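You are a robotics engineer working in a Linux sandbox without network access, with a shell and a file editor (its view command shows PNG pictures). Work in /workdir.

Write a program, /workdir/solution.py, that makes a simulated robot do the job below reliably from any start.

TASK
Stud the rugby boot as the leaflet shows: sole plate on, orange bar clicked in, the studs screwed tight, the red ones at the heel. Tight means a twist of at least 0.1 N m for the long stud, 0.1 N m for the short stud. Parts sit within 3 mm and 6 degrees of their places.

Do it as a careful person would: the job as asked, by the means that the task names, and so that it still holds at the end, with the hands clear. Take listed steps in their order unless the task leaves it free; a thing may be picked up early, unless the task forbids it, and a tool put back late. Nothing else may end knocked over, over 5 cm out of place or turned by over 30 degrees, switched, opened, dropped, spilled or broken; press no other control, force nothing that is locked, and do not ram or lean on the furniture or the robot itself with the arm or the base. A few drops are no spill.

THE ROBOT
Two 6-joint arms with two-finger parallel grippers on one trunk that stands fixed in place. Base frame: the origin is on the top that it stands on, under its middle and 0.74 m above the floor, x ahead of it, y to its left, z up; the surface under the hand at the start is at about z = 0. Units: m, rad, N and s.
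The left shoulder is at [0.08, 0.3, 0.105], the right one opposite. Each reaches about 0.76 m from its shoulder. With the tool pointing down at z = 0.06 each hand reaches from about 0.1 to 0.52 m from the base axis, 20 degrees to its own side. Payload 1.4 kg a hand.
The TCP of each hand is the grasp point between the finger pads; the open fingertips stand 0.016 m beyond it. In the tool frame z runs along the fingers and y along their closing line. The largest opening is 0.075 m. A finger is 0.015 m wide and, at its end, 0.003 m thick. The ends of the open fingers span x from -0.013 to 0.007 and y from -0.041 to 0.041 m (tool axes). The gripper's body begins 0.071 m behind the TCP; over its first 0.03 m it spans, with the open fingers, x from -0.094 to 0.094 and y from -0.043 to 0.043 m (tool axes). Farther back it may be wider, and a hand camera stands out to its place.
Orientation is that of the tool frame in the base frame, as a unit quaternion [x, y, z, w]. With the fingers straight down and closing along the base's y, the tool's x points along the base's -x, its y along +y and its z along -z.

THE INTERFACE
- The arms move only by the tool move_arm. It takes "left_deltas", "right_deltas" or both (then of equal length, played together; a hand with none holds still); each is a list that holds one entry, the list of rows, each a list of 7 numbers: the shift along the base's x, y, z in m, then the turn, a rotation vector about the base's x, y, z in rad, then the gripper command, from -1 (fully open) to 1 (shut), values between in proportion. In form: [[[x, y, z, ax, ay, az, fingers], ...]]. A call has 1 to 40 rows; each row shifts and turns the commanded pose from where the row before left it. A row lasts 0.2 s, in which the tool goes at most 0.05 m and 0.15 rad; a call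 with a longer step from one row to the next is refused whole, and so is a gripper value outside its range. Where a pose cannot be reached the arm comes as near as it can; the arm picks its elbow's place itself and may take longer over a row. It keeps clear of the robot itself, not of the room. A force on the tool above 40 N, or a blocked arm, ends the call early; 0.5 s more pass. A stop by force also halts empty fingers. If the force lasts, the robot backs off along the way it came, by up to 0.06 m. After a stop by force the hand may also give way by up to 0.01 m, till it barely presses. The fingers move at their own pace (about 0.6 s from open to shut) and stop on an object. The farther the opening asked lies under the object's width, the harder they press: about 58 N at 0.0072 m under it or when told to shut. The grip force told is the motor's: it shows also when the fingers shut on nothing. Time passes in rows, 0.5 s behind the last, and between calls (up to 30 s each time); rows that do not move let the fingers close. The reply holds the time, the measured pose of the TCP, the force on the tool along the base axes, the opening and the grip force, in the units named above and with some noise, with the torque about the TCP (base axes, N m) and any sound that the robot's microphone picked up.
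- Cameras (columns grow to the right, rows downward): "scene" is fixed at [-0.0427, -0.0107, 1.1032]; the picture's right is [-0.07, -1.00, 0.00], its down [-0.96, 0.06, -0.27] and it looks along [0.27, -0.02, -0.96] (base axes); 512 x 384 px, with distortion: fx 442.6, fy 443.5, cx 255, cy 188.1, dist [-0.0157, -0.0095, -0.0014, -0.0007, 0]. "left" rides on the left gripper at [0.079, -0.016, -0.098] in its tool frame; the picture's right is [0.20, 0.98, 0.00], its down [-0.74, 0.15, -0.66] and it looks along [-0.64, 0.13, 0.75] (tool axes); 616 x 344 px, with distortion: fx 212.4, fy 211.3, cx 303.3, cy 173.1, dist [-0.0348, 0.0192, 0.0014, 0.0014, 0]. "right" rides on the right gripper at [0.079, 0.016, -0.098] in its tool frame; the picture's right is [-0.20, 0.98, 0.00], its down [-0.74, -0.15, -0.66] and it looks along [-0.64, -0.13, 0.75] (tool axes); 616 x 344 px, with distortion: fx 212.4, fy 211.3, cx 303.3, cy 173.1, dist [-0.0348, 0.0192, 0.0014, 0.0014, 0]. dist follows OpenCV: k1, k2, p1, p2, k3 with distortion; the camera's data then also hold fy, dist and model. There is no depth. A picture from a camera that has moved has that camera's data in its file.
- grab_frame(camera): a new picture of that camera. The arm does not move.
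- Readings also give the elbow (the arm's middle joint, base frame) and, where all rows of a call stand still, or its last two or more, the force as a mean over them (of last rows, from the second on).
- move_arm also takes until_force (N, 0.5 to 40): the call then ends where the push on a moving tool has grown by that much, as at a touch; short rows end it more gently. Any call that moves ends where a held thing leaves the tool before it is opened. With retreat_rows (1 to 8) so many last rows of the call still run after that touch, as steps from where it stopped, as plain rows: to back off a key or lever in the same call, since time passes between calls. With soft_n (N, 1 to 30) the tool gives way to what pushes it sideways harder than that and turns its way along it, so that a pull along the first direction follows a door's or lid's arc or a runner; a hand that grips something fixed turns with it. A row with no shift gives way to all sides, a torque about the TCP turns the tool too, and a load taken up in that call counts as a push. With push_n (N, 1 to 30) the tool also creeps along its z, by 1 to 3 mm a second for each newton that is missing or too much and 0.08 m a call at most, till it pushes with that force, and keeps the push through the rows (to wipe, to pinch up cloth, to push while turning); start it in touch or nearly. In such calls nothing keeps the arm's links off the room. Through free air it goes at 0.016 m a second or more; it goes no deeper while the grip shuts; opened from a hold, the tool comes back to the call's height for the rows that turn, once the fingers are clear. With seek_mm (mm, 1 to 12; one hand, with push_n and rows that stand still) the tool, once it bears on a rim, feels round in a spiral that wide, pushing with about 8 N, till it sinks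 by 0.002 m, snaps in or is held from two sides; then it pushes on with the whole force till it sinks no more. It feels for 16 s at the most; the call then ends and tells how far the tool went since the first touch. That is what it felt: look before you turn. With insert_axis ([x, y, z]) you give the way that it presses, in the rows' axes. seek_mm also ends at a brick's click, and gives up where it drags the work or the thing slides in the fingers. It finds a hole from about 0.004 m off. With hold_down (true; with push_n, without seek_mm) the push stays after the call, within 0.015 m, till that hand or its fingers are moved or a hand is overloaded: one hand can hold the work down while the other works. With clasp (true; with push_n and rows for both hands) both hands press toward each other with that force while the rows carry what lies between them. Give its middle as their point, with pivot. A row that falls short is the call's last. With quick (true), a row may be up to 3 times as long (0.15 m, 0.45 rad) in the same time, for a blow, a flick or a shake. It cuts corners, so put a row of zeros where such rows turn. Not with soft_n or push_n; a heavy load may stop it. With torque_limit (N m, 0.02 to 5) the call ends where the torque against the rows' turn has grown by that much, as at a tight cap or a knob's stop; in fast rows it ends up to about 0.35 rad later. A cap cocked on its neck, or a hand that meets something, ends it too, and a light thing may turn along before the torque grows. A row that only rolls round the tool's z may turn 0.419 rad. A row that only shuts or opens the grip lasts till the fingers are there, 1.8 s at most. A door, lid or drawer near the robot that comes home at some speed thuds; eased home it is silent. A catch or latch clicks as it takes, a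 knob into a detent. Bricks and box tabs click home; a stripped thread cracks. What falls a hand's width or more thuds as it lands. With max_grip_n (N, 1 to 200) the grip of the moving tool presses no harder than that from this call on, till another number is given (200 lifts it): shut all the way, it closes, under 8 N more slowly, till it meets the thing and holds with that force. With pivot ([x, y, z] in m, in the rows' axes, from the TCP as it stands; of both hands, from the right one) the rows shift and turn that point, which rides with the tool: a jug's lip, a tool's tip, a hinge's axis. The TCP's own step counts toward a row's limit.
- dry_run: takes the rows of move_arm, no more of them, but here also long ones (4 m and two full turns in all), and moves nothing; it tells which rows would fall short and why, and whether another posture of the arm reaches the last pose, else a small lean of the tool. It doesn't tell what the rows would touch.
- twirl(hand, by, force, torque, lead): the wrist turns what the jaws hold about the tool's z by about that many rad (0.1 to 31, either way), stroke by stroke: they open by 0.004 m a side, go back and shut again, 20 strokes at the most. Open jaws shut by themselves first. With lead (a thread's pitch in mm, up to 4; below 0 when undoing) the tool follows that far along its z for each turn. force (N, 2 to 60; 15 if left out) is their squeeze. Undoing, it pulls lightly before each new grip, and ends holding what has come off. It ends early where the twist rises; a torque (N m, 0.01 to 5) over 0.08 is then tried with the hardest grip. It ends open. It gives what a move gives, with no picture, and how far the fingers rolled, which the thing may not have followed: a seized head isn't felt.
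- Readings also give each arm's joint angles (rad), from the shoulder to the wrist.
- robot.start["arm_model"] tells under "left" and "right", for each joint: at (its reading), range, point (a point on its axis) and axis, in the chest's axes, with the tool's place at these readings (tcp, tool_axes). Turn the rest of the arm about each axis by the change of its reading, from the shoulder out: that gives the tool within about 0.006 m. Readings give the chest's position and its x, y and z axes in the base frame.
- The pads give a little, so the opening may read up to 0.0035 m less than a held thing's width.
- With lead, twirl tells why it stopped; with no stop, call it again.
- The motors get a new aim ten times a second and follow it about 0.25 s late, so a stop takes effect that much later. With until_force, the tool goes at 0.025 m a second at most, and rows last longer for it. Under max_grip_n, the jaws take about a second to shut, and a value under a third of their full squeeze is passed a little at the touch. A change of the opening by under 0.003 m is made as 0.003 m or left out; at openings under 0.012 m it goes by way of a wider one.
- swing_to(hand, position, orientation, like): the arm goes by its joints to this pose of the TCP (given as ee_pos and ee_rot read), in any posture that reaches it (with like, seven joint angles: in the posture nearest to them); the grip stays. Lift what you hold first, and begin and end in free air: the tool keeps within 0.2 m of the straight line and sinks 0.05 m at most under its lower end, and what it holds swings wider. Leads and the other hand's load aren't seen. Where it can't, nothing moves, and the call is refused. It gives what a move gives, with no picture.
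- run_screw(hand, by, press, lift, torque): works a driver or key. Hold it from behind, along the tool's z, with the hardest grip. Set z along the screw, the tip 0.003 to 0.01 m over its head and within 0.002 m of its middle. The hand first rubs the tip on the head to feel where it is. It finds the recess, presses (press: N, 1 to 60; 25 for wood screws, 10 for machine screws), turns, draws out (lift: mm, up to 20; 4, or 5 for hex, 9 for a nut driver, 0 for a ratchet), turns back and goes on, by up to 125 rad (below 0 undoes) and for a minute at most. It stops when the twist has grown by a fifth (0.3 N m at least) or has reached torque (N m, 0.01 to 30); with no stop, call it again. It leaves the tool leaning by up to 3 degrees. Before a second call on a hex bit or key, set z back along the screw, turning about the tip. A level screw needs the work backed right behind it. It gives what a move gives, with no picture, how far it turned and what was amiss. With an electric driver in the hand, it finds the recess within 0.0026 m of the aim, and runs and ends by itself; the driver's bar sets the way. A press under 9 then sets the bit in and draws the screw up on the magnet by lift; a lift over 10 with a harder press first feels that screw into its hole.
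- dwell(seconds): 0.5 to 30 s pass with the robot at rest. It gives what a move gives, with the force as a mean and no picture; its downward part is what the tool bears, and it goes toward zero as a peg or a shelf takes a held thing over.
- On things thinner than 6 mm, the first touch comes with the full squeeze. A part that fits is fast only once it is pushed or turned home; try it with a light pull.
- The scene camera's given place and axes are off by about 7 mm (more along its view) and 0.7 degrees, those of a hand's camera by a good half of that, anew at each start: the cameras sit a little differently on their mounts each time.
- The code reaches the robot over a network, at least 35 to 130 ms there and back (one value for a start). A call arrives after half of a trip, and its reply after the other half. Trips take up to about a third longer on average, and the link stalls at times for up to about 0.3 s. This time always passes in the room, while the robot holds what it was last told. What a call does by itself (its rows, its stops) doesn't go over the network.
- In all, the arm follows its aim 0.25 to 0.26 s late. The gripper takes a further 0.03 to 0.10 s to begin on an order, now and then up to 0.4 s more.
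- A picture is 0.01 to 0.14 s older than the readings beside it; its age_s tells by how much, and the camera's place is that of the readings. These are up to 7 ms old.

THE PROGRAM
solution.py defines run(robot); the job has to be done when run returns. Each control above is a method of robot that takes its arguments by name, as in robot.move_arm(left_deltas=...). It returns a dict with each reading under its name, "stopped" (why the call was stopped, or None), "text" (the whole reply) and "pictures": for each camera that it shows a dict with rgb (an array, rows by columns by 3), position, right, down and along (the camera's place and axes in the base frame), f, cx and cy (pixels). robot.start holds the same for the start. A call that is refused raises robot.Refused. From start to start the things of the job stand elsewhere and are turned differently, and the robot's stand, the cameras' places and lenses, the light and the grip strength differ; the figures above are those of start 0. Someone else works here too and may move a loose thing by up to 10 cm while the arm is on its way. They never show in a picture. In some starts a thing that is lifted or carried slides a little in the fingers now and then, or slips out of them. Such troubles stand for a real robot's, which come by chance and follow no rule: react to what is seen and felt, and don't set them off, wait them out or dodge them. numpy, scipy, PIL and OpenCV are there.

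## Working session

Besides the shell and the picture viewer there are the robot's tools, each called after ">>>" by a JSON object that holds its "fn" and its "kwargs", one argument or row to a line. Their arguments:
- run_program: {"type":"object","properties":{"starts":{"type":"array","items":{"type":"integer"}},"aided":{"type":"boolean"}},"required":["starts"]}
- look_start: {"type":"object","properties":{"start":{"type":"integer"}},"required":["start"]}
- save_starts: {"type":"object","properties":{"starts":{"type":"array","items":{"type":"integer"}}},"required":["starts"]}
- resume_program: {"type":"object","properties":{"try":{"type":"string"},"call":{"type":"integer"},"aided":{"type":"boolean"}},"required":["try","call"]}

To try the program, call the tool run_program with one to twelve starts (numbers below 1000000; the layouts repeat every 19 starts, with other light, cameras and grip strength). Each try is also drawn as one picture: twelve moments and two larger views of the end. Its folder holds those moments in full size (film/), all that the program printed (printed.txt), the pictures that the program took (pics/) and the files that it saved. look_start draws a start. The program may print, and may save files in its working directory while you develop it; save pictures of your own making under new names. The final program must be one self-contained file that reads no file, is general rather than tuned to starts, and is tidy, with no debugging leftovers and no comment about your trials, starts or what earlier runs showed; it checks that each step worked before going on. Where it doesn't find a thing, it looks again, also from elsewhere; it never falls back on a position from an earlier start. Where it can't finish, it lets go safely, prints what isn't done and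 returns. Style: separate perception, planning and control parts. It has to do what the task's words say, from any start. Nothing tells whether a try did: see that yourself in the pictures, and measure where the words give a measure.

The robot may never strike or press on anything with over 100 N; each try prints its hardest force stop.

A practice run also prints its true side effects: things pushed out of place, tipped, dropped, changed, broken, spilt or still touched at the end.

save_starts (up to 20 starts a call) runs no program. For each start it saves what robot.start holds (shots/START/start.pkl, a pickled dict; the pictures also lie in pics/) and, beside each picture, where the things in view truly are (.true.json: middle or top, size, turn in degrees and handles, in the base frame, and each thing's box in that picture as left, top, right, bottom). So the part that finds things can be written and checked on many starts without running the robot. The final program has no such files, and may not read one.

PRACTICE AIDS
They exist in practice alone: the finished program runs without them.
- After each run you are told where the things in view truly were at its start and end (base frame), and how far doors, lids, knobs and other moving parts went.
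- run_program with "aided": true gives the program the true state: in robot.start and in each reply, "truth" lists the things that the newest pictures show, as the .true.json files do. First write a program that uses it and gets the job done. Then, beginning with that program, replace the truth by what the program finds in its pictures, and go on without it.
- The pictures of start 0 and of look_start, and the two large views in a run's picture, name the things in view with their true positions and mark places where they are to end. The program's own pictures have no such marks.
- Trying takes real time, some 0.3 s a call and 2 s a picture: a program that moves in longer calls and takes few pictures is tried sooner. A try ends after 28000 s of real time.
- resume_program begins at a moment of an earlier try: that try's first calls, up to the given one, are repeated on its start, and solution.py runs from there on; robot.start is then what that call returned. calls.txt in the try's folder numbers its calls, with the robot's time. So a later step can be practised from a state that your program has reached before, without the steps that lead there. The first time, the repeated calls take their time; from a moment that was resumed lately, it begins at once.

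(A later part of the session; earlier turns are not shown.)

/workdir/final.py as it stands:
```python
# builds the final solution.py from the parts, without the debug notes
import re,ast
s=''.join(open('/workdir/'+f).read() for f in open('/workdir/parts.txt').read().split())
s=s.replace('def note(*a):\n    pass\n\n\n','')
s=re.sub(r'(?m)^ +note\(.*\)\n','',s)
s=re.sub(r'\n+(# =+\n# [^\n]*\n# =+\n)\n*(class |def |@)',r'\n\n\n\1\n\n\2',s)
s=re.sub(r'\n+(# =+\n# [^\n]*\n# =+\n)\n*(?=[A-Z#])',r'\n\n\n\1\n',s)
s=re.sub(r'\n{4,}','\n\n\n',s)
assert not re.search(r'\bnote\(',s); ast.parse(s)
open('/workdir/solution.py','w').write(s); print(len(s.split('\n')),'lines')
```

```bash
cd /workdir && cat dev/p6_arm.py && cat dev/p1_plan.py && cat dev/dbg.py
```

```text
# ======================================================================================
# Control: one arm
# ======================================================================================


REST = np.array([0.7, -0.5, 1.5, 1.3, 0, 0])
FULL_GRIP, STUD_GRIP = 200, 35          # N
MIRROR = {"left": np.ones(6), "right": np.array([-1, 1, 1, 1, -1, -1])}


class Trouble(Exception):
    """A step did not go as planned; it may be tried again."""


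class Arm:
    """Moves one arm by joint paths. Its joints are soft and stick, so each aim leads its joint a little."""

    FRICTION = np.array([0.006, 0.014, 0.013, 0.012, 0.011, 0.010])       # rad
    STIFFNESS = np.array([80, 80, 80, 10, 5, 5])                           # N m / rad
    SCATTER = np.array([0.002, 0, 0.002, 0.002, 0.002, 0.002])             # rad, of where a joint comes to rest
    MOUNTS = {"left": (0.07864, -0.0162, -0.0977, -0.6, -0.4881, 1.3049),
              "right": (0.07864, 0.0162, -0.0977, -0.515, -0.6322, 1.6907)}

    def __init__(self, robot, hand):
        self.robot, self.hand, self.rest = robot, hand, REST * MIRROR[hand]
        self.chain = Chain(robot.start["arm_model"][hand], np.array(robot.start["chest position"]))
        self.calibration = Calibration(self.chain, twist(np.array(self.MOUNTS[hand])))
        self.friction, self.offset = self.FRICTION.copy(), np.zeros(6)
        self.q, self.lag, self.snapped = None, np.zeros(6), False
        self.read(robot.start)
        self.aim, self.load = self.q.copy(), ()
        self.open(self.opening)

    def read(self, reply):
        self.angles = reply[self.hand + "_joint angles"]
        q = (np.array(self.angles)[self.chain.JOINTS] - self.chain.zero) * self.chain.sign
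        J = self.chain.jacobian(q)[:3]
        miss = reply[self.hand + "_ee_pos"] - self.chain.forward(q)[:3, 3]
        q = q + J.T @ np.linalg.solve(J @ J.T + 0.35 ** 2 * np.eye(3), miss)
        if self.q is not None:
            self.lag = np.clip(self.lag + (abs(q - self.q) > 0.0012) * (q - self.q) / 0.003, -1, 1)
        self.q, self.opening, self.twist = q, reply[self.hand + "_opening"], reply[self.hand + "_wrist_torque"][2]

    @property
    def tool(self):
        return self.calibration.tool(self.q, self.lag)

    @property
    def resting(self):
        return norm((self.q - self.rest) * JOINT_WEIGHT) <= 0.03

    def facing(self):
        """A yaw at which the fingers face the flats of the stud that they grip."""
        return yaw_of(self.tool) + np.pi / 6 * (self.opening > ON_CORNERS)

    def shape(self, opening=None, load=None):
        opening = max(self.opening, FULL_OPENING * (1 - self.fingers) / 2) if opening is None else opening
        return Shape(self.calibration, opening, self.load if load is None else load)

    def motors(self, T):
        return self.calibration.motors(T)

    def look(self):
        picture = self.robot.grab_frame(camera=self.hand)["pictures"][self.hand]
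        return View(picture, self.calibration, self.q, self.lag, self.opening)

    def rows_to(self, aim):
        """The rows that take the arm from its last aim to a new one."""
        A, B = self.chain.forward(np.array([self.aim, aim]))
        step = np.r_[B[:3, 3] - A[:3, 3], rotvec(B[:3, :3] @ A[:3, :3].T)] * (aim != self.aim).any()
        count = int(max(1, np.ceil(norm(step[:3]) / 0.049), np.ceil(norm(step[3:]) / 0.148)))
        self.aim = aim
        return [[*map(float, step / count), self.fingers]] * count

    def send(self, rows, **options):
        """Have the robot play rows. Returns why it stopped early, or None."""
        try:
            reply = self.robot.move_arm(**{self.hand + "_deltas": [rows]}, **options)
        except self.robot.Refused as refusal:
            self.halt()
            raise Trouble(str(refusal)) from refusal
        self.read(reply)
        if "snap" in reply["text"]:
            self.snapped, self.load = True, ()          # what has snapped into place is no longer carried
        stopped = reply["stopped"]
        if "out of reach" in reply["text"]:
            if norm(np.subtract(*self.chain.forward(np.array([self.q, self.aim])))[:3, 3]) > 0.012:
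                stopped = stopped or "the arm does not reach there"
            self.halt()
        elif stopped:
            self.aim, self.offset = self.q.copy(), np.zeros(6)
        if len(self.load) and (self.opening < 0.008 or "left the tool" in (stopped or "")):
            self.load = ()
            raise Trouble("it slipped from the fingers")
        return stopped

    def play(self, aims, rest=1, **options):
        """Go through joint aims, one a row, and stand still for `rest` rows. Returns why it stopped early, or None."""
        aims, stopped = [*aims] + [aims[-1] if len(aims) else self.aim] * rest, None
        while aims and not stopped:
            rows = []
            while aims and len(rows) < 37:
                rows += self.rows_to(aims.pop(0))
            stopped = self.send(rows, **options)
        return stopped

    def halt(self):
        """Make the pose that the arm has its aim, where the robot has not taken the aim that was sent."""
        T = self.chain.forward(self.q)
        self.aim, self.offset = self.q.copy(), np.zeros(6)
        with contextlib.suppress(self.robot.Refused):
            self.read(self.robot.swing_to(hand=self.hand, position=T[:3, 3].tolist(), like=self.angles,
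                                          orientation=Rotation.from_matrix(T[:3, :3]).as_quat().tolist()))

    def leading(self, path):
        """The aims that take the joints along a path, and the way that each joint goes last."""
        aims, reached, way = [], self.q, np.zeros(6)
        for q in path:
            moves = abs(q - reached) > 0.0008
            reached, way = np.where(moves, q, reached), np.where(moves, np.sign(q - reached), way)
            aims.append(reached + self.offset + way * self.friction)
        return np.array(aims), way

    def strain(self, q, force, spot=PINCH):
        """How far beyond q the aims must lie for a spot of the tool to push with this force."""
        lever = self.chain.forward(q)[:3, :3] @ spot
        return self.chain.jacobian(q).T @ np.r_[force, np.cross(lever, force)] / self.STIFFNESS

    def drive(self, path, touching=False, rest=1, push=None, spot=PINCH, grip=None, **options):
        """Go along a joint path, one point a row, perhaps pushing all the way, or setting the fingers first."""
        if not (self.chain.slack(path) > -0.002).all() and self.chain.slack(path).min() < self.chain.slack(self.q):
            raise Trouble("the arm does not reach there")
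        before = self.q
        aims, way = self.leading(path)
        if push is not None:
            aims += [self.strain(q, push, spot) for q in path]
        if grip is not None:
            self.open(grip)
            aims = np.vstack([self.aim, aims])
        stopped = self.play(aims, rest, **options)
        if stopped and not ("torque_limit" in options and "torque" in stopped):
            raise Trouble(stopped)
        if not touching and not stopped and push is None:
            short = np.clip(path[-1] - self.q, -0.015, 0.015) * abs(way)
            short = np.where(abs(self.q - before) < 0.001, way * np.maximum(abs(short), 0.006), short)
            self.offset += 0.35 * short
            self.friction = np.clip(self.friction + 0.25 * short * way, 0.4 * self.FRICTION, 2.5 * self.FRICTION)
        return stopped

    def joints(self, poses):
        """The joint path that takes the tool through these true poses, backlash and all."""
        path, lag, last = [], self.lag, self.motors(self.tool)
        for q in self.motors(poses):
            lag, last = np.clip(lag + (q - last) / 0.003, -1, 1), q
            path.append(q - self.calibration.values[2] * lag)

    def follow(self, poses, **options):
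        return self.drive(self.joints(poses), **options)

    def line(self, T, step=0.012, spot=PINCH, **options):
        return self.follow(between(self.tool, T, step, spot), **options)

    def rise(self, height, step=0.012):
        """Go straight up, or as nearly so as the joints allow."""
        path = self.joints(between(self.tool, shifted(self.tool, height * Z), step))
        if np.isnan(path).any() or (path[:, 2] + self.chain.crank).min() < 0.15:
            self.lower(-height, step=step)
        else:
            self.drive(np.clip(path, self.chain.low + 0.02, self.chain.high - 0.02))

    def travel(self, goal, obstacles, step=0.035):
        """Go to a joint vector by a free path. Fingers that are to narrow do so first, to need less room."""
        if not len(self.load) and self.opening > FULL_OPENING * (1 - self.fingers) / 2 + 0.01:
            self.play([])
        corners = None if np.isnan(goal).any() else find_path(self.shape(), self.q, goal, obstacles)
        if corners is None:
            raise Trouble("no free path")
        self.drive(paced(self.chain, [self.q, *corners], step), rest=2)

    def open(self, opening):
        """Have the fingers go to this opening during the next move."""
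        self.fingers = float(np.clip(1 - 2 * opening / FULL_OPENING, -1, 1))

    def grip(self, opening, force=FULL_GRIP):
        """Set the fingers now."""
        self.open(opening)
        self.play([], max_grip_n=force)

    def slopes(self, spots):
        """How spots of the tool shift with each joint."""
        axis, point, T = self.chain.axes(self.q)
        return np.cross(axis, apply(T, spots)[:, None] - point).transpose(0, 2, 1)

    def landing(self, T, spots):
        """What spots of the tool will miss their places in pose T by, once the shoulder has lowered them to that
        height; and the shoulder's turn for it."""
        miss, slope = apply(self.tool, spots) - apply(T, spots), self.slopes(spots)[..., 1]
        turn = -miss[:, 2].mean() / slope[:, 2].mean()
        return miss + turn * slope, turn

    def correct(self, T, spots, gap):
        """Make ready to land in pose T from `gap` above it. A joint cannot be set finely, so few joints move."""
        miss, turn = self.landing(T, spots)
        weights, slopes = np.array([1, 1, 0.4]) / np.sqrt(len(spots)), self.slopes(spots)
        J = np.vstack([(slopes * weights[:, None]).reshape(-1, 6), 0.02 * self.chain.jacobian(self.q)[3:]])
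        wanted = np.r_[-(miss * weights).ravel(), 0.02 * rotvec(T[:3, :3] @ self.tool[:3, :3].T)]
        best, least = np.zeros(6), np.inf
        for moved in itertools.product((0, 1), (1,), (0, 1), (0, 1), (0, 1), (0, 1)):
            step = np.linalg.solve((J * moved).T @ (J * moved) + 1e-4 * np.eye(6), (J * moved).T @ wanted)
            reversal = (step * self.lag < 0) * [1, 0, 0.3, 0.3, 0.3, 0.3]
            scatter = self.SCATTER * moved * (1 + reversal + (abs(step) < 0.003))
            cost = norm(J @ step - wanted) ** 2 + ((J * scatter) ** 2).sum()
            if cost < least:
                best, least = step, cost
        best[1] += turn + gap / slopes[:, 2, 1].mean()
        best[1] *= abs(best[1]) > 0.003
        best -= self.calibration.values[2] * (np.sign(best) - self.lag) * (abs(best) > 0.001)
        self.drive((self.q + best)[None])

    def settle(self, T, spots, gap, tolerance, tries):
        """Hover so that the tool will land in pose T within a tolerance."""
        for _ in range(tries):
            miss = norm(self.landing(T, spots)[0] * (1, 1, 0.4)).max()
            height = (apply(self.tool, spots) - apply(T, spots))[:, 2].mean()
            if miss < tolerance and abs(height - gap) < 0.003:
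                break
            self.correct(T, spots, gap)

    def lower(self, depth, spot=PINCH, step=0.003, **options):
        """Lower a spot of the tool, or raise it, with the shoulder alone."""
        turn = -depth / self.slopes([spot])[0, 2, 1]
        count = int(np.ceil(abs(depth) / step))
        self.drive(self.q + np.outer(np.arange(1, count + 1) / count, turn * np.eye(6)[1]), touching=True, **options)

    def sink(self, T):
        """Lower the fingertips till they are no higher than in pose T, or something stops them."""
        for extra in (0, 0.001, 0.002, 0.003):
            left = (apply(self.tool, PINCH) - apply(T, PINCH))[2]
            if left > 0.0004:
                self.lower(left + extra * (left < 0.004))

    def anchored(self):
        """Whether what the fingers grip withstands a light pull, one that would lift them by two centimetres."""
        q, low = self.q, apply(self.tool, PINCH)
        give = (self.slopes([PINCH])[0, 2] ** 2 / self.STIFFNESS).sum()
        strain = self.strain(q, np.clip(0.021 / give, 2.5, 6) * Z)
        lead = strain + self.friction * np.tanh(strain / 0.004)
        self.play([q + self.offset + share * lead for share in (0.5, 1)], 2)
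        rise = (apply(self.tool, PINCH) - low)[2]
        note("pulled", rise, 0.021 / give / 1000)
        self.play([q + self.offset])
        return rise < 0.007

    def press(self, spot, most):
        """Press down harder and harder with a spot of the tool, till something snaps."""
        q, trim, start = self.q, np.zeros(6), apply(self.tool, spot)
        for force in np.arange(4, most, 3):
            strain = self.strain(q, -force * Z, spot)
            stopped = self.play([q + self.offset + strain + trim + self.friction * np.tanh(strain / 0.004)])
            if self.snapped or stopped or norm(apply(self.tool, spot) - start) > 0.012:
                break
            trim += 0.5 * (q - self.q) * [1, 0, 1, 1, 1, 1]
        note("pressed", force / 1000, self.snapped, trim, apply(self.tool, spot) - start)
        self.play([self.aim + share * (q + self.offset - self.aim) for share in (0.4, 0.8, 1)])


# ======================================================================================
# Planning: paths
# ======================================================================================

JOINT_WEIGHT = np.array([0.4, 0.4, 0.35, 0.25, 0.17, 0.1])      # tool travel (m) for one rad


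def joint_line(a, b, step=0.012):
    count = max(1, int(np.ceil(norm((b - a) * JOINT_WEIGHT) / step)))
    return a + (b - a) * np.arange(1, count + 1)[:, None] / count


def find_path(shape, start, goal, obstacles, margin=0.02):
    """Corner points of a free joint path (RRT-Connect, then shortened), or None."""
    chain, rng = shape.chain, np.random.default_rng(0)
    ends = np.array([start, goal])
    room = shape.clearance(ends, obstacles) - 0.002

    def free(a, b):
        line = joint_line(a, b)
        needed = (room + 0.25 * norm((line[:, None] - ends) * JOINT_WEIGHT)).min(1)
        ok = shape.clearance(line, obstacles) >= np.minimum(needed, margin)
        return len(line) if ok.all() else int(np.argmin(ok)), line

    def joined(a, b):
        count, line = free(a, b)
        return count == len(line)

    def grow(tree, target):
        near = int(np.argmin(norm((np.array([q for q, _ in tree]) - target) * JOINT_WEIGHT)))
        count, line = free(tree[near][0], target)
        if count:
            tree.append((line[count - 1] if count == len(line) else line[(count - 1) * 2 // 3], near))
        return count > 0, count == len(line)

    def branch(tree):
        nodes, k = [], len(tree) - 1
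        while k is not None:
            nodes.append(tree[k][0])
            k = tree[k][1]
        return nodes

    if joined(start, goal):
        return [goal]
    trees = [[(start, None)], [(goal, None)]]
    for attempt in range(1200):
        spread = np.array([0.2, 0.4, 0.4, 0.4, 0.3, 0.3]) * min(0.5 + attempt / 100, 2)
        sample = start + rng.random() * (goal - start) + rng.normal(size=6) * spread - [0, 0.15, 0.15, 0, 0, 0]
        sample = np.clip(sample, np.maximum(chain.low + 0.04, [-9, -0.9, 0.45, -9, -1.2, -9]),
                         np.minimum(chain.high - 0.04, [9, 9, 9, 9, 1.2, 9]))
        first, second = trees[attempt % 2], trees[1 - attempt % 2]
        if grow(first, sample)[0] and grow(second, first[-1][0])[1]:
            path = branch(trees[0])[::-1] + branch(trees[1])[1:]
            break
    else:
        return None
    for _ in range(40):
        if len(path) < 3:
            break
        i, j = np.sort(rng.choice(len(path) - 1, 2, replace=False))
        a, b = (path[k] + rng.random() * (path[k + 1] - path[k]) for k in (i, j))
        if joined(a, b):
            path = path[:i + 1] + [a, b] + path[j + 1:]
    corners, k = [], 0
    while k < len(path) - 1:
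        k = next((j for j in range(len(path) - 1, k + 1, -1) if joined(path[k], path[j])), k + 1)
        corners.append(path[k])
    return corners


def paced(chain, corners, step):
    """Points along a joint path, a row apart; they come closer at its ends and corners."""
    path = []
    for a, b in zip(corners, corners[1:]):
        T = chain.forward(a + (b - a) * np.linspace(0, 1, 9)[:, None])
        moves = untwist(inv(T[:-1]) @ T[1:])
        rows = 8 * max(norm(moves[:, :3]).max(), norm(moves[:, 3:]).max() * min(0.27, step / 0.1)) / step
        pace = np.r_[0.5, np.ones(max(int(np.ceil(rows - 1.25)), 0)), 0.5, 0.25]
        path += list(a + (b - a) * (np.cumsum(pace) / pace.sum())[:, None])


def between(A, B, step, spot=PINCH):
    """Tool poses from A to B that take `spot` along a straight line."""
    a, b, turn = apply(A, spot), apply(B, spot), rotvec(B[:3, :3] @ A[:3, :3].T)
    count = int(max(1, np.ceil(norm(b - a) / step), np.ceil(norm(turn) / min(6 * step, 0.13))))
    return np.array([at(a + (b - a) * s, rot(turn * s) @ A[:3, :3], spot) for s in np.arange(1, count + 1) / count])

import pickle,time,traceback
work=run
np.set_printoptions(precision=4, suppress=True, linewidth=170)
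LOG=[]; TRUTH={}
_look=Arm.look; _read=Arm.read; _play=Arm.play
class Spy:
    def __init__(s,r): s.r=r; s.start=r.start; s.Refused=r.Refused; s.truth=[]; s.clock=0; s.tag=''
    def __getattr__(s,n):
        def f(**k):
            r=getattr(s.r,n)(**k); s.last=r; s.clock=r.get('clock',s.clock)
            if r.get('truth'): s.truth=r['truth']
            if n=='grab_frame':
                s.pic=r['pictures'][k['camera']]
                if k['camera']=='scene':
                    p=dict(s.pic); p['rgb']=cv2.imencode('.png',p['rgb'])[1]; LOG.append(('view',dict(hand=None,pic=p,truth=s.truth,clock=s.clock,tag=s.tag)))
            return r
        return f
def look(arm):
    v=_look(arm); p=dict(arm.robot.pic); p['rgb']=cv2.imencode('.png',p['rgb'])[1]
    LOG.append(('view',dict(hand=arm.hand,pic=p,q=arm.q,lag=arm.lag,opening=arm.opening,truth=arm.robot.truth,clock=arm.robot.clock,tag=arm.robot.tag,values=arm.calibration.values))); return v
def play(arm,aims,*a,**k):
    q0=arm.q; x=None
    try: r=_play(arm,aims,*a,**k)
    except Trouble as e: x=e; r=str(e)
    LOG.append(('play',dict(hand=arm.hand,q0=q0,aims=np.array(aims),aim=arm.aim,q=arm.q,stopped=r,k=k,text=' '.join(l for l in arm.robot.last['text'].split('\n') if 'heard' in l or 'reach' in l or 'stopped' in l),clock=arm.robot.clock,tag=arm.robot.tag,friction=arm.friction.copy(),offset=arm.offset.copy(),tool=arm.tool,opening=arm.opening,force=arm.robot.last[arm.hand+'_wrist_force'],torque=arm.robot.last[arm.hand+'_wrist_torque'],truth=arm.robot.truth)))
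    if x: raise x
    return r
Arm.look=look; Arm.play=play
def brief(x):
    if isinstance(x,Part): return dict(kind=x.kind,T=x.T,ground=x.ground,score=x.score,middle=x.middle)
    if isinstance(x,Move): return dict(hand=x.arm.hand,take=x.take,leave=x.leave,merit=x.merit,final=x.final,opening=x.opening)
    return x
def note(tag,*a): SPY.tag=tag; LOG.append(('note',dict(tag=tag,a=[brief(x) for x in a],clock=SPY.clock,truth=SPY.truth,tools={x.hand:x.tool for x in JOB[0].arms},things={k:t.T for k,t in JOB[0].scene.things.items()})))
JOB=[]; _init=Job.__init__
def init(s,r): _init(s,r); JOB.append(s)
Job.__init__=init
def run(robot):
    global SPY
    SPY=robot=Spy(robot); LOG.append(('start',{**robot.start,'pictures':{k:{**p,'rgb':None} for k,p in robot.start['pictures'].items()}}))
    try: work(robot)
    except Exception: t=traceback.format_exc().split('\n'); print(t[-2],'|',[l.split(', in ')[-1]+':'+l.split(',')[1][6:] for l in t if l.startswith('  File')][2:])
    finally: pickle.dump(LOG,open('log.pkl','wb'))
```

```bash
cd /workdir && cat tmp/hard.py; echo ------; cat tmp/lane.py; echo ------; cat dev/y11.py; echo -----; ls runs | tail -30
```

```text
import pickle,sys,numpy as np
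sys.path.insert(0,'/workdir/tmp'); sys.path.insert(0,'/workdir')
from lane import *
def case(run,clock):
    f=f'/workdir/runs/{run}/log.pkl'; L=pickle.load(open(f,'rb')); job=mk(f)
    e=[e for k,e in L if k=='note' and e['tag']=='plan' and abs(e['clock']-clock)<2][0]; p=e['a'][0]
    for k,T in e['things'].items(): job.scene.things[k]=Thing(k,T,KINDS[k].spread)
    job.arms[0].calibration.values=[x for k,x in L if k=='view' and x['hand']=='left' and x['clock']<=clock+2][-1]['values']
    job.arms[1].calibration.values=[x for k,x in L if k=='view' and x['hand']=='right' and x['clock']<=clock+2][-1]['values']
    return job,Part(p['kind'],p['T'],p['ground'])
if __name__=='__main__':
  for run,clock in (('062_start214',462),('062_start226',674),('062_start218',1086),('062_start221',1626),('062_start223',1276),('062_start227',1283),('062_start230',1313),('062_start232',1426)):
    job,part=case(run,clock); P=job.planner; print(run,part.middle,apply(inv(job.scene.frame('boot')),part.middle),'tilt %.0f'%np.degrees(part.tilt))
    tools,op,awk=takes(part,False)
    for P.leeway in (0,0.004,0.008) if part.kind=='long' else (0,):
        for arm in job.arms:
            ease=P.ease(arm,tools,op,part); m=ease*(1-np.minimum(awk,0.8)); k=np.argmax(np.where(ease>0,m,ease)); q=arm.motors(tools[k]); sh=arm.shape(op[k],()); obs=P.obstacles(arm,part,True)
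            if np.isnan(q).any(): print('   ',arm.hand,'none'); continue
            g=sh.gaps(q,obs)[0]/sh.margins; b=g.argmin(); d=[o.distance(sh.balls(q[None])[0])[b] for o in obs]
            print('   ',P.leeway,arm.hand,'ease %.2f awk %.2f'%(ease[k],awk[k]),'n>0',(ease>0).sum(),tools[k][:3,2],'slack %.2f'%arm.chain.slack(q),'ball',b,'%.2f'%g[b],'obs',int(np.argmin(d)))
------
import pickle,glob,numpy as np,sys,time
sys.path.insert(0,'/workdir')
from solution import *
class R:
    Refused=Exception
def mk(f):
    L=pickle.load(open(f,'rb')); r=R(); r.start=L[0][1]
    for p in r.start['pictures'].values(): p['rgb']=np.zeros((384,512,3),np.uint8)
    job=Job(r); e=[e for k,e in L if k=='note' and e['tag']=='bar done'][0]
    for k,T in e['things'].items(): job.scene.things[k]=Thing(k,T,KINDS[k].spread)
    job.scene.fixtures["board"] = [Box(job.scene.frame("boot"), *BACKBOARD)]
    job.scene.fitted('bar',job.scene.frame('plate')@BAR_SEAT)
    for a in job.arms: a.q=a.rest.copy()
    return job
if __name__=='__main__':
  for n in sys.argv[1:]:
    job=mk(f'/workdir/runs/061_start{n}/log.pkl'); B=job.scene.frame('boot')
    print(n,'leaflet',apply(inv(B),job.scene.frame('leaflet')[:3,3]).round(2))
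    for x in (-0.1,0.04,0.1):
        row=[]
        for y in (0.06,0.075,0.09,0.12,-0.065,-0.08):
            p=apply(B,np.array([x,y,-0.134])); part=Part('short',flat_pose(*p[:2],np.random.rand()*6)@PIECES['short'].rests()[0][0],0)
            c=min(job.planner.viewpoint(a,p,0.2,slant=0.2)[1] for a in job.arms)
            m=job.planner.move(part,job.scene.frame('plate')@pose(HOLES[2]))
            row.append('y%.3f v%.1f %s'%(y,c,m and '%.2f'%m.merit))
        print('  ',x,' | '.join(row),flush=True)
------

# forced fault: the second red stud is let go once it is in its hole, before the program knows that it has caught
_catch=Job.catch_thread; DONE=[]
def catch_thread(job,arm,T,tip):
    r=_catch(job,arm,T,tip)
    if r: DONE.append(1)
    if r and len(DONE) in (2,6):
        arm.load=(); arm.grip(0.03)
        raise Trouble('(dropped on purpose)')
    return r
Job.catch_thread=catch_thread
-----
061_start226
061_start227
061_start229
061_start230
061_start231
061_start232
062_start214
062_start218
062_start220
062_start221
062_start223
062_start224
062_start226
062_start227
062_start229
062_start230
062_start231
062_start232
063_start209
063_start210
063_start212
063_start213
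063_start214
063_start215
063_start216
063_start217
063_start219
063_start222
063_start225
063_start226
```

```bash
cd /workdir && python final.py && python tmp/lint.py; cp solution.py tmp/sol_final3b.py; cmp tmp/sol_final3.py tmp/sol_final3b.py; ./mk; python - <<'E'
import glob,re
for d in sorted(glob.glob('runs/*_start*')):
    n=int(d.split('start')[1])
    if n%19==5: print(d, len(glob.glob(d+'/pics/*.png')), glob.glob(d+'/log.pkl'))
E
ls shots | tr '\n' ' '; cat dev/p0_geom.py | head -130
```

```text
2496 lines
unused def run
unused arg camera q
unused arg camera lag
unused arg seen_from eye
undefined set()
long []
runs/002_start5 3 []
runs/020_start5 4 []
runs/027_start5 23 ['runs/027_start5/log.pkl']
runs/033_start5 92 ['runs/033_start5/log.pkl']
runs/039_start24 71 ['runs/039_start24/log.pkl']
runs/043_start81 86 ['runs/043_start81/log.pkl']
runs/044_start100 170 ['runs/044_start100/log.pkl']
runs/052_start214 84 []
runs/058_start119 58 ['runs/058_start119/log.pkl']
runs/061_start214 542 ['runs/061_start214/log.pkl']
runs/062_start214 70 ['runs/062_start214/log.pkl']
runs/063_start214 58 ['runs/063_start214/log.pkl']
0 1 10 11 12 13 14 15 16 17 18 2 3 4 5 6 7 8 9 """Studs a rugby boot: sole plate on, orange bar clicked in, two red heel studs and four grey studs screwed tight.

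Perception finds the things by their edges and calibrates the soft arms from the same pictures. Planning picks
viewpoints, grips and free paths. Control does the steps one by one, checks each, and repeats one that fails.
"""
import contextlib
import copy
import functools
import itertools
from dataclasses import dataclass
from typing import NamedTuple

import cv2
import numpy as np
from scipy.spatial import ConvexHull
from scipy.spatial.transform import Rotation

# ======================================================================================
# Geometry
# ======================================================================================

X, Y, Z = np.eye(3)
MM = 0.001


def rot(vector):
    return Rotation.from_rotvec(vector).as_matrix()


def rotvec(matrix):
    return Rotation.from_matrix(matrix).as_rotvec()


def pose(position=(0, 0, 0), rotation=np.eye(3)):
    T = np.eye(4)
    T[:3, :3], T[:3, 3] = rotation, position
    return T


def twist(vector):
    """The pose made of a shift (first three numbers) and a rotation vector (last three)."""
    return pose(vector[:3], rot(vector[3:6]))


def untwist(T):
    return np.concatenate([T[..., :3, 3], rotvec(T[..., :3, :3])], axis=-1)


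def flat_pose(x, y, yaw, z=0.0):
    return pose((x, y, z), rot(yaw * Z))


def inv(T):
    return np.linalg.inv(T)


def apply(T, points):
    return np.asarray(points, float) @ T[:3, :3].T + T[:3, 3]


def shifted(T, shift):
    return pose(T[:3, 3] + shift, T[:3, :3])


def turned(T, vector, centre):
    R = rot(vector)
    return pose(centre + R @ (T[:3, 3] - centre), R @ T[:3, :3])


def heading(vector):
    return float(np.arctan2(vector[1], vector[0]))


def direction(angle):
    return np.array([np.cos(angle), np.sin(angle), 0.0])


def wrap(angle, period=2 * np.pi):
    return (angle + period / 2) % period - period / 2


def norm(vector):
    return np.linalg.norm(vector, axis=-1)


def tool_axes(yaw, lean=0.0):
    """Tool pointing down with its camera facing `yaw`; a positive lean lowers the camera."""
    return rot(yaw * Z) @ rot(-lean * Y) @ np.diag([-1.0, 1.0, -1.0])


def spin(axis, angles):
    """Rotation matrices about one base axis (0, 1 or 2) for an array of angles."""
    i, j = (axis + 1) % 3, (axis + 2) % 3
    R = np.zeros(np.shape(angles) + (3, 3))
    R[..., axis, axis] = 1
    R[..., i, i] = R[..., j, j] = np.cos(angles)
    R[..., j, i] = np.sin(angles)
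    R[..., i, j] = -np.sin(angles)
    return R


class Box:
    def __init__(self, T, low, high):
        low, high = np.array(low, float), np.array(high, float)
        self.T, self.half = T @ pose((low + high) / 2), (high - low) / 2

    def shrunk(self, by):
        half = self.half - (by, by, 0)
        return Box(self.T, -half, half)

    def distance(self, points):
        d = np.abs((points - self.T[:3, 3]) @ self.T[:3, :3]) - self.half
        return norm(np.maximum(d, 0)) + np.minimum(d.max(-1), 0)


class Balls:
    def __init__(self, centres, radii):
        self.centres, self.radii = np.reshape(centres, (-1, 3)), np.asarray(radii, float)

    def distance(self, points):
        flat = points.reshape(-1, 3)
        square = (flat ** 2).sum(1)[:, None] - 2 * flat @ self.centres.T + (self.centres ** 2).sum(1)
        return (np.sqrt(np.maximum(square, 0)) - self.radii).min(1).reshape(points.shape[:-1])
```

>>> {"fn": "look_start", "kwargs": {
  "start": 5
}}

```text
clock: 0.0
left_ee_pos: [0.3973, 0.2946, 0.1146]
left_ee_rot: [-0.002, 1.0, -0.006, -0.005]
left_wrist_force: [-0.2, 0.2, -0.1]
left_wrist_torque: [-0.04, -0.02, -0.07]
left_opening: 0.075
left_grasp_force: 0.1
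left_joint angles: [0.009, 0.438, 0.0, 1.332, 1.382, 1.559, 0.01]
left_elbow: [0.192, 0.299, 0.344]
right_ee_pos: [0.3979, -0.2949, 0.122]
right_ee_rot: [0.002, 1.0, 0.005, -0.01]
right_wrist_force: [-0.5, 0.0, 0.3]
right_wrist_torque: [0.0, -0.02, 0.0]
right_opening: 0.075
right_grasp_force: 0.0
right_joint angles: [0.009, 0.452, 0.0, 1.283, 1.426, 1.56, 0.01]
right_elbow: [0.1949, -0.2989, 0.342]
chest position: [0.0002, 0.0001, 0.1051]
chest axes: [[1.0, 0.0, 0.0], [0.0, 1.0, 0.0], [0.0, 0.0, 1.0]]
pictures: runs/064_start5/pics/000_scene.png, runs/064_start5/pics/000_right.png, runs/064_start5/pics/000_left.png
```

View /workdir/runs/064_start5/pics/000_scene.png

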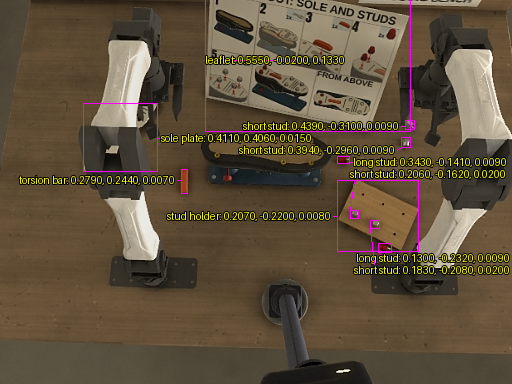

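```bash
cd /workdir && cat dev/p2_calib.py | sed -n 1,260p
```

```text
# ======================================================================================
# The robot's model
# ======================================================================================

HANDS = ("left", "right")
FULL_OPENING = 0.075
PINCH = np.array([-0.001, 0, 0.009])      # where the fingertips hold a small thing
TIP_CORNERS = np.array([(0.005, 0, 0.0168), (-0.0073, 0, 0.0118)])
TIP_HEEL = np.array([-0.012, 0, 0.013])     # what meets the table first when the tool leans back
# Balls (x, y, z, radius) in the tool frame; a finger's y counts from its pad.
FINGER_BALLS = np.array([
    (0.004, 0.0015, 0.014, 0.002), (-0.005, 0.0015, 0.0105, 0.002), (0.003, 0.002, 0.003, 0.004),
    (-0.011, 0.002, 0.003, 0.004), (-0.020, 0.003, -0.005, 0.005), (0.002, 0.004, -0.010, 0.006),
    (-0.031, 0.004, -0.016, 0.006), (-0.001, 0.007, -0.025, 0.008), (-0.044, 0.006, -0.029, 0.008),
    (-0.003, 0.010, -0.045, 0.012), (-0.064, 0.009, -0.046, 0.010), (-0.092, 0.011, -0.062, 0.012),
    (-0.020, 0.008, -0.032, 0.011), (-0.035, 0.011, -0.052, 0.014)])
BODY_BALLS = np.array(
    [(x, y, -0.073, 0.016) for x in (-0.088, -0.06, -0.03, -0.004) for y in (-0.034, 0, 0.034)]
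    + [(-0.044, 0, z, 0.035) for z in (-0.105, -0.14, -0.175)] + [(-0.09, 0, -0.098, 0.02)])
MAST = Box(pose(), (-0.1, -0.045, 0), (0.04, 0.045, 1.2))
FOOT = [Box(flat_pose(0, 0, yaw), (-0.051, -0.021, 0), (0.051, 0.021, 0.045)) for yaw in np.arange(4) * np.pi / 4]
CLAMPS = [Box(pose((0.06, y, 0)), (-x, -0.108, 0), (x, 0.108, z)) for y in (-0.3, 0.3)
          for x, z in ((0.046, 0.02), (0.037, 0.058))]
GUARD = 0.003          # what the robot keeps between its hand and its body, going by its motors


def at(point, rotation, spot=PINCH):
    """The tool's pose with this rotation that brings `spot` (tool frame) to a point."""
    return pose(np.asarray(point) - rotation @ spot, rotation)


def lowest(tool):
    """The height of the fingertips' lowest point."""
    return apply(tool, [TIP_HEEL, *TIP_CORNERS])[:, 2].min()


def pinching(point, rotation):
    """The tool's pose with the fingertips reaching down to a point and their pinch straight above it."""
    T = at(point, rotation)
    return shifted(T, (point[2] - apply(T, TIP_CORNERS)[:, 2].min()) * Z)


class Chain:
    """One arm as its motors see it. Joint vectors are yaw, three pitches, wrist swing, roll."""

    JOINTS = [0, 1, 3, 4, 5, 6]
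    TOOL_DOWN = np.diag([-1.0, 1.0, -1.0])

    def __init__(self, model, chest):
        at = np.array(model["at"])[self.JOINTS]
        point = np.array(model["point"])[self.JOINTS] + chest
        axis = np.array(model["axis"])[self.JOINTS]
        side = np.sign(axis[0, 2])
        self.sign = np.array([side, 1, 1, 1, -side, -side])
        self.zero = np.array([0, 0, 0, 0, np.pi / 2, 0])
        ends = (np.array(model["range"])[self.JOINTS].T - self.zero) * self.sign
        self.low, self.high = ends.min(0), ends.max(0)
        self.base = np.array([point[0, 0], point[0, 1], point[1, 2]])
        wrist = point[4] + axis[4] * np.dot(point[5] - point[4], axis[4])
        self.shoulder = norm(point[1, :2] - point[0, :2])
        self.upper, self.fore, self.neck = norm(np.diff([*point[1:4], wrist], axis=0))
        self.crank = np.arccos((point[3, 2] - point[2, 2]) / self.fore) - at[1] - at[2]
        self.tcp = np.array(model["tool_axes"]) @ (np.array(model["tcp"]) + chest - wrist) * [1, 0, 1]

    def frames(self, q):
        """Joint points (shoulder, elbow, neck, wrist), the neck's axes and the tool's pose."""
        q = np.asarray(q, float)
        yaw = spin(2, q[..., 0])
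        out, pitch = yaw[..., 0], np.cumsum(q[..., 1:4], axis=-1) + [0, self.crank, 0]
        points = [self.base + self.shoulder * out]
        for k, length in enumerate((self.upper, self.fore, self.neck)):
            angle = pitch[..., k, None]
            points.append(points[-1] + length * (np.sin(angle) * out + np.cos(angle) * Z))
        neck = yaw @ spin(1, pitch[..., 2] - np.pi)
        T = np.zeros(q.shape[:-1] + (4, 4))
        T[..., :3, :3] = neck @ spin(0, q[..., 4]) @ spin(2, q[..., 5]) @ self.TOOL_DOWN
        T[..., :3, 3] = points[-1] + T[..., :3, :3] @ self.tcp
        T[..., 3, 3] = 1
        return np.stack(points, axis=-2), neck, T

    def forward(self, q):
        return self.frames(q)[2]

    def inverse(self, T):
        """Elbow-up joints for tool poses; NaN where the arm is too short."""
        T = np.asarray(T, float)
        wrist = T[..., :3, 3] - T[..., :3, :3] @ self.tcp - self.base
        yaw = np.arctan2(wrist[..., 1], wrist[..., 0])
        R = spin(2, -yaw) @ T[..., :3, :3] @ self.TOOL_DOWN
        swing = -np.arcsin(np.clip(R[..., 1, 2], -1, 1))
        pitch = np.arctan2(R[..., 0, 2], R[..., 2, 2]) + np.pi
        roll = np.arctan2(R[..., 1, 0], R[..., 1, 1])
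        r = np.hypot(wrist[..., 0], wrist[..., 1]) - self.shoulder - self.neck * np.sin(pitch)
        h = wrist[..., 2] - self.neck * np.cos(pitch)
        with np.errstate(invalid="ignore"):
            bend = np.arccos((r * r + h * h - self.upper ** 2 - self.fore ** 2) / (2 * self.upper * self.fore))
        lift = np.arctan2(r, h) - np.arctan2(self.fore * np.sin(bend), self.upper + self.fore * np.cos(bend))
        elbow = bend - self.crank
        return np.stack([yaw, lift, elbow, pitch - lift - elbow, swing, roll], axis=-1)

    def slack(self, q):
        """How far (rad) joint vectors stay from the joints' ends and from the stretched elbow."""
        q = np.asarray(q, float)
        room = np.minimum(np.minimum(q - self.low, self.high - q).min(-1), q[..., 2] + self.crank - 0.15)
        return np.nan_to_num(room, nan=-1.0)

    def axes(self, q):
        """Each joint's axis and a point on it, with the tool's pose."""
        points, neck, T = self.frames(q)
        across = neck[..., 1]
        axis = np.stack([np.broadcast_to(Z, across.shape), across, across, across, neck[..., 0], -T[..., :3, 2]], -2)
        foot = np.broadcast_to(self.base, across.shape)[..., None, :]
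        return axis, np.concatenate([foot, points, points[..., 3:, :]], axis=-2), T

    def jacobian(self, q):
        axis, point, T = self.axes(q)
        return np.vstack([np.cross(axis, T[:3, 3] - point).T, axis.T])


class Calibration:
    """Where an arm's tool and camera truly are, given its motors' readings.

    The rows of `values` are the joints' offsets, their sag for each N m, their backlash, the twist of
    the camera on its mount and the twist of the arm's foot.
    """

    SPREAD = 0.001 * np.array([[7, 5, 5, 30, 25, 50], [0.01, 0.3, 0.4, 3, 5, 0.3], [0.7] * 6,
                               [3, 2.5, 4.5, 4.5, 4.5, 7], [7, 3, 2, 3.5, 4.5, 3]])
    USUAL = 0.001 * np.array([[0, 5, 3, 0, 0, 0], [0, 0.55, 0.7, 6, 23, 0], [-3.3, -0.8, 0, -0.5, -0.3, -0.7],
                              [0] * 6, [4.5, 0, -1.5, 0, -16, 0]])
    MASSES = np.array([1.4, 1.0, 0.45, 0.4, 0.6])

    def __init__(self, chain, mount):
        self.chain, self.mount, self.values = chain, mount, self.USUAL.copy()

    def weight(self, q):
        """The torque that the arm's own weight puts on each joint."""
        axis, point, T = self.chain.axes(q)
        hand = T[..., :3, 3] + T[..., :3, :3] @ (-0.044, 0, -0.09)
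        centres = np.stack([point[..., 1:3, :].mean(-2), point[..., 2:4, :].mean(-2),
                            point[..., 4, :] + 0.04 * axis[..., 4, :], point[..., 4, :], hand], axis=-2)
        borne = np.triu(np.ones((6, 6)))[:, 1:] * self.MASSES
        lever = borne @ centres - borne.sum(1)[:, None] * point
        return (np.cross(lever, -9.81 * Z) * axis).sum(-1)

    def bend(self, q, lag, values):
        return values[0] + values[1] * self.weight(q) + values[2] * lag

    def tool(self, q, lag, values=None):
        values = self.values if values is None else values
        return twist(values[4]) @ self.chain.forward(q + self.bend(q, lag, values))

    def lens(self, values=None):
        """The camera's pose in the tool frame."""
        return self.mount @ twist((self.values if values is None else values)[3])

    def camera(self, q, lag, values=None):
        return self.tool(q, lag, values) @ self.lens(values)

    def motors(self, T, lag=0.0):
        """The readings at which the tool truly has these poses."""
        true = self.chain.inverse(inv(twist(self.values[4])) @ T)
        return true - self.bend(true - self.bend(true, lag, self.values), lag, self.values)


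class FixedCamera:
    """Where the scene camera truly is; `values` is its twist from the place that is told."""

    SPREAD = np.array([[0.005, 0.005, 0.012, 0.01, 0.01, 0.01]])
    USUAL = np.zeros((1, 6))

    def __init__(self, picture):
        axes = np.array([picture["right"], picture["down"], picture["along"]]).T
        self.told, self.values = pose(picture["position"], rot(rotvec(axes))), self.USUAL.copy()

    def lens(self, values=None):
        return self.told @ twist((self.values if values is None else values)[0])

    def camera(self, q, lag, values=None):
        return self.lens(values)


class Shape:
    """The arm as a set of balls, with its fingers at some opening and with what it carries."""

    def __init__(self, calibration, opening, load=()):
        self.calibration, self.chain, lens = calibration, calibration.chain, calibration.lens()[:3, 3]
        finger = FINGER_BALLS + (0, opening / 2, 0, 0)
        camera = [(lens[0] + 0.008, 1.1 * lens[1], lens[2] - 0.012, 0.018),
                  (0.05, 0.7 * lens[1], -0.117, 0.012), (0.02, 0.4 * lens[1], -0.12, 0.012)]
        self.tool = np.vstack([finger, finger * (1, -1, 1, 1), camera, BODY_BALLS, np.reshape(load, (-1, 4))])
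        self.radii = np.r_[self.tool[:, 3], [0.04] * 3, [0.04] * 6, [0.045] * 5]
        self.margins = np.r_[0.001 + 0.06 * norm(self.tool[:, :3] - PINCH), [0.015] * 14]

    def balls(self, q):
        points, neck, T = self.chain.frames(q + self.calibration.bend(q, 0, self.calibration.values))
        shoulder, elbow, knuckle, wrist = (points[:, k, None] for k in range(4))
        tool = self.tool[:, :3] @ T[:, :3, :3].transpose(0, 2, 1) + T[:, None, :3, 3]
        motor = wrist + np.array([0.035, 0.07])[:, None] * neck[:, None, :, 0]
        up = np.cross(knuckle - elbow, neck[:, None, :, 1]) / self.chain.fore
        share = np.linspace(0, 1, 6)[:, None]
        fore = elbow + share * (knuckle - elbow) + 0.055 * np.minimum(4 * share, 1 - share) * up
        upper = shoulder + share[1:] * (elbow - shoulder)
        return apply(twist(self.calibration.values[4]), np.concatenate([tool, motor, knuckle, fore, upper], axis=1))

    def body_distance(self, q, points):
        """How far points are from the clamps, and from this arm's foot, shoulder and upper arm."""
        base, (shoulder, elbow) = self.chain.base, self.chain.frames(q)[0][:, :2, None].transpose(1, 0, 2, 3)
        limbs = ((base * (1, 1, 0), base, 0.048), (shoulder - 0.04 * Z, shoulder, 0.048), (shoulder, elbow, 0.05))
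        distances = [clamp.distance(points) for clamp in CLAMPS]
        for a, b, radius in limbs:
            share = np.clip(((points - a) * (b - a)).sum(-1) / ((b - a) ** 2).sum(-1), 0, 1)
            distances.append(norm(points - a - share[..., None] * (b - a)) - radius)
        return np.min(distances, axis=0)

    def gaps(self, q, obstacles):
        """For each joint vector, each ball's gap to the table, the obstacles and the robot's body."""
        q, hand = np.atleast_2d(q), len(self.tool)
        balls = self.balls(q)
        gap = np.min([balls[..., 2]] + [obstacle.distance(balls) for obstacle in obstacles], axis=0)
        body = self.body_distance(q, balls[:, :hand + 3])
        near = body.min(1) < 0.07
        T = self.chain.forward(q[near])
        told = self.body_distance(q[near], self.tool[:, :3] @ T[:, :3, :3].transpose(0, 2, 1) + T[:, None, :3, 3])
        body[near, :hand] = np.minimum(body[near, :hand], told - GUARD)
        gap[:, :hand + 3] = np.minimum(gap[:, :hand + 3], body)
        return gap - self.radii

    def clearance(self, q, obstacles):
        return self.gaps(q, obstacles).min(1)

    def ease(self, tools, obstacles, rises=(0, 0.04)):
        """How freely the arm takes these poses and those above them: not at all at 0, with room to spare at 1."""
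        q = np.array([self.calibration.motors(pose(rise * Z) @ tools) for rise in rises])
        ease = np.minimum(self.chain.slack(q).min(0) / 0.1, 1.5)
        for level in q:
            hopeful = np.flatnonzero(ease > 0)
            for first in range(0, len(hopeful), 200):
                some = hopeful[first:first + 200]
                ease[some] = np.minimum(ease[some], (self.gaps(level[some], obstacles) / self.margins).min(1))
        return ease
```

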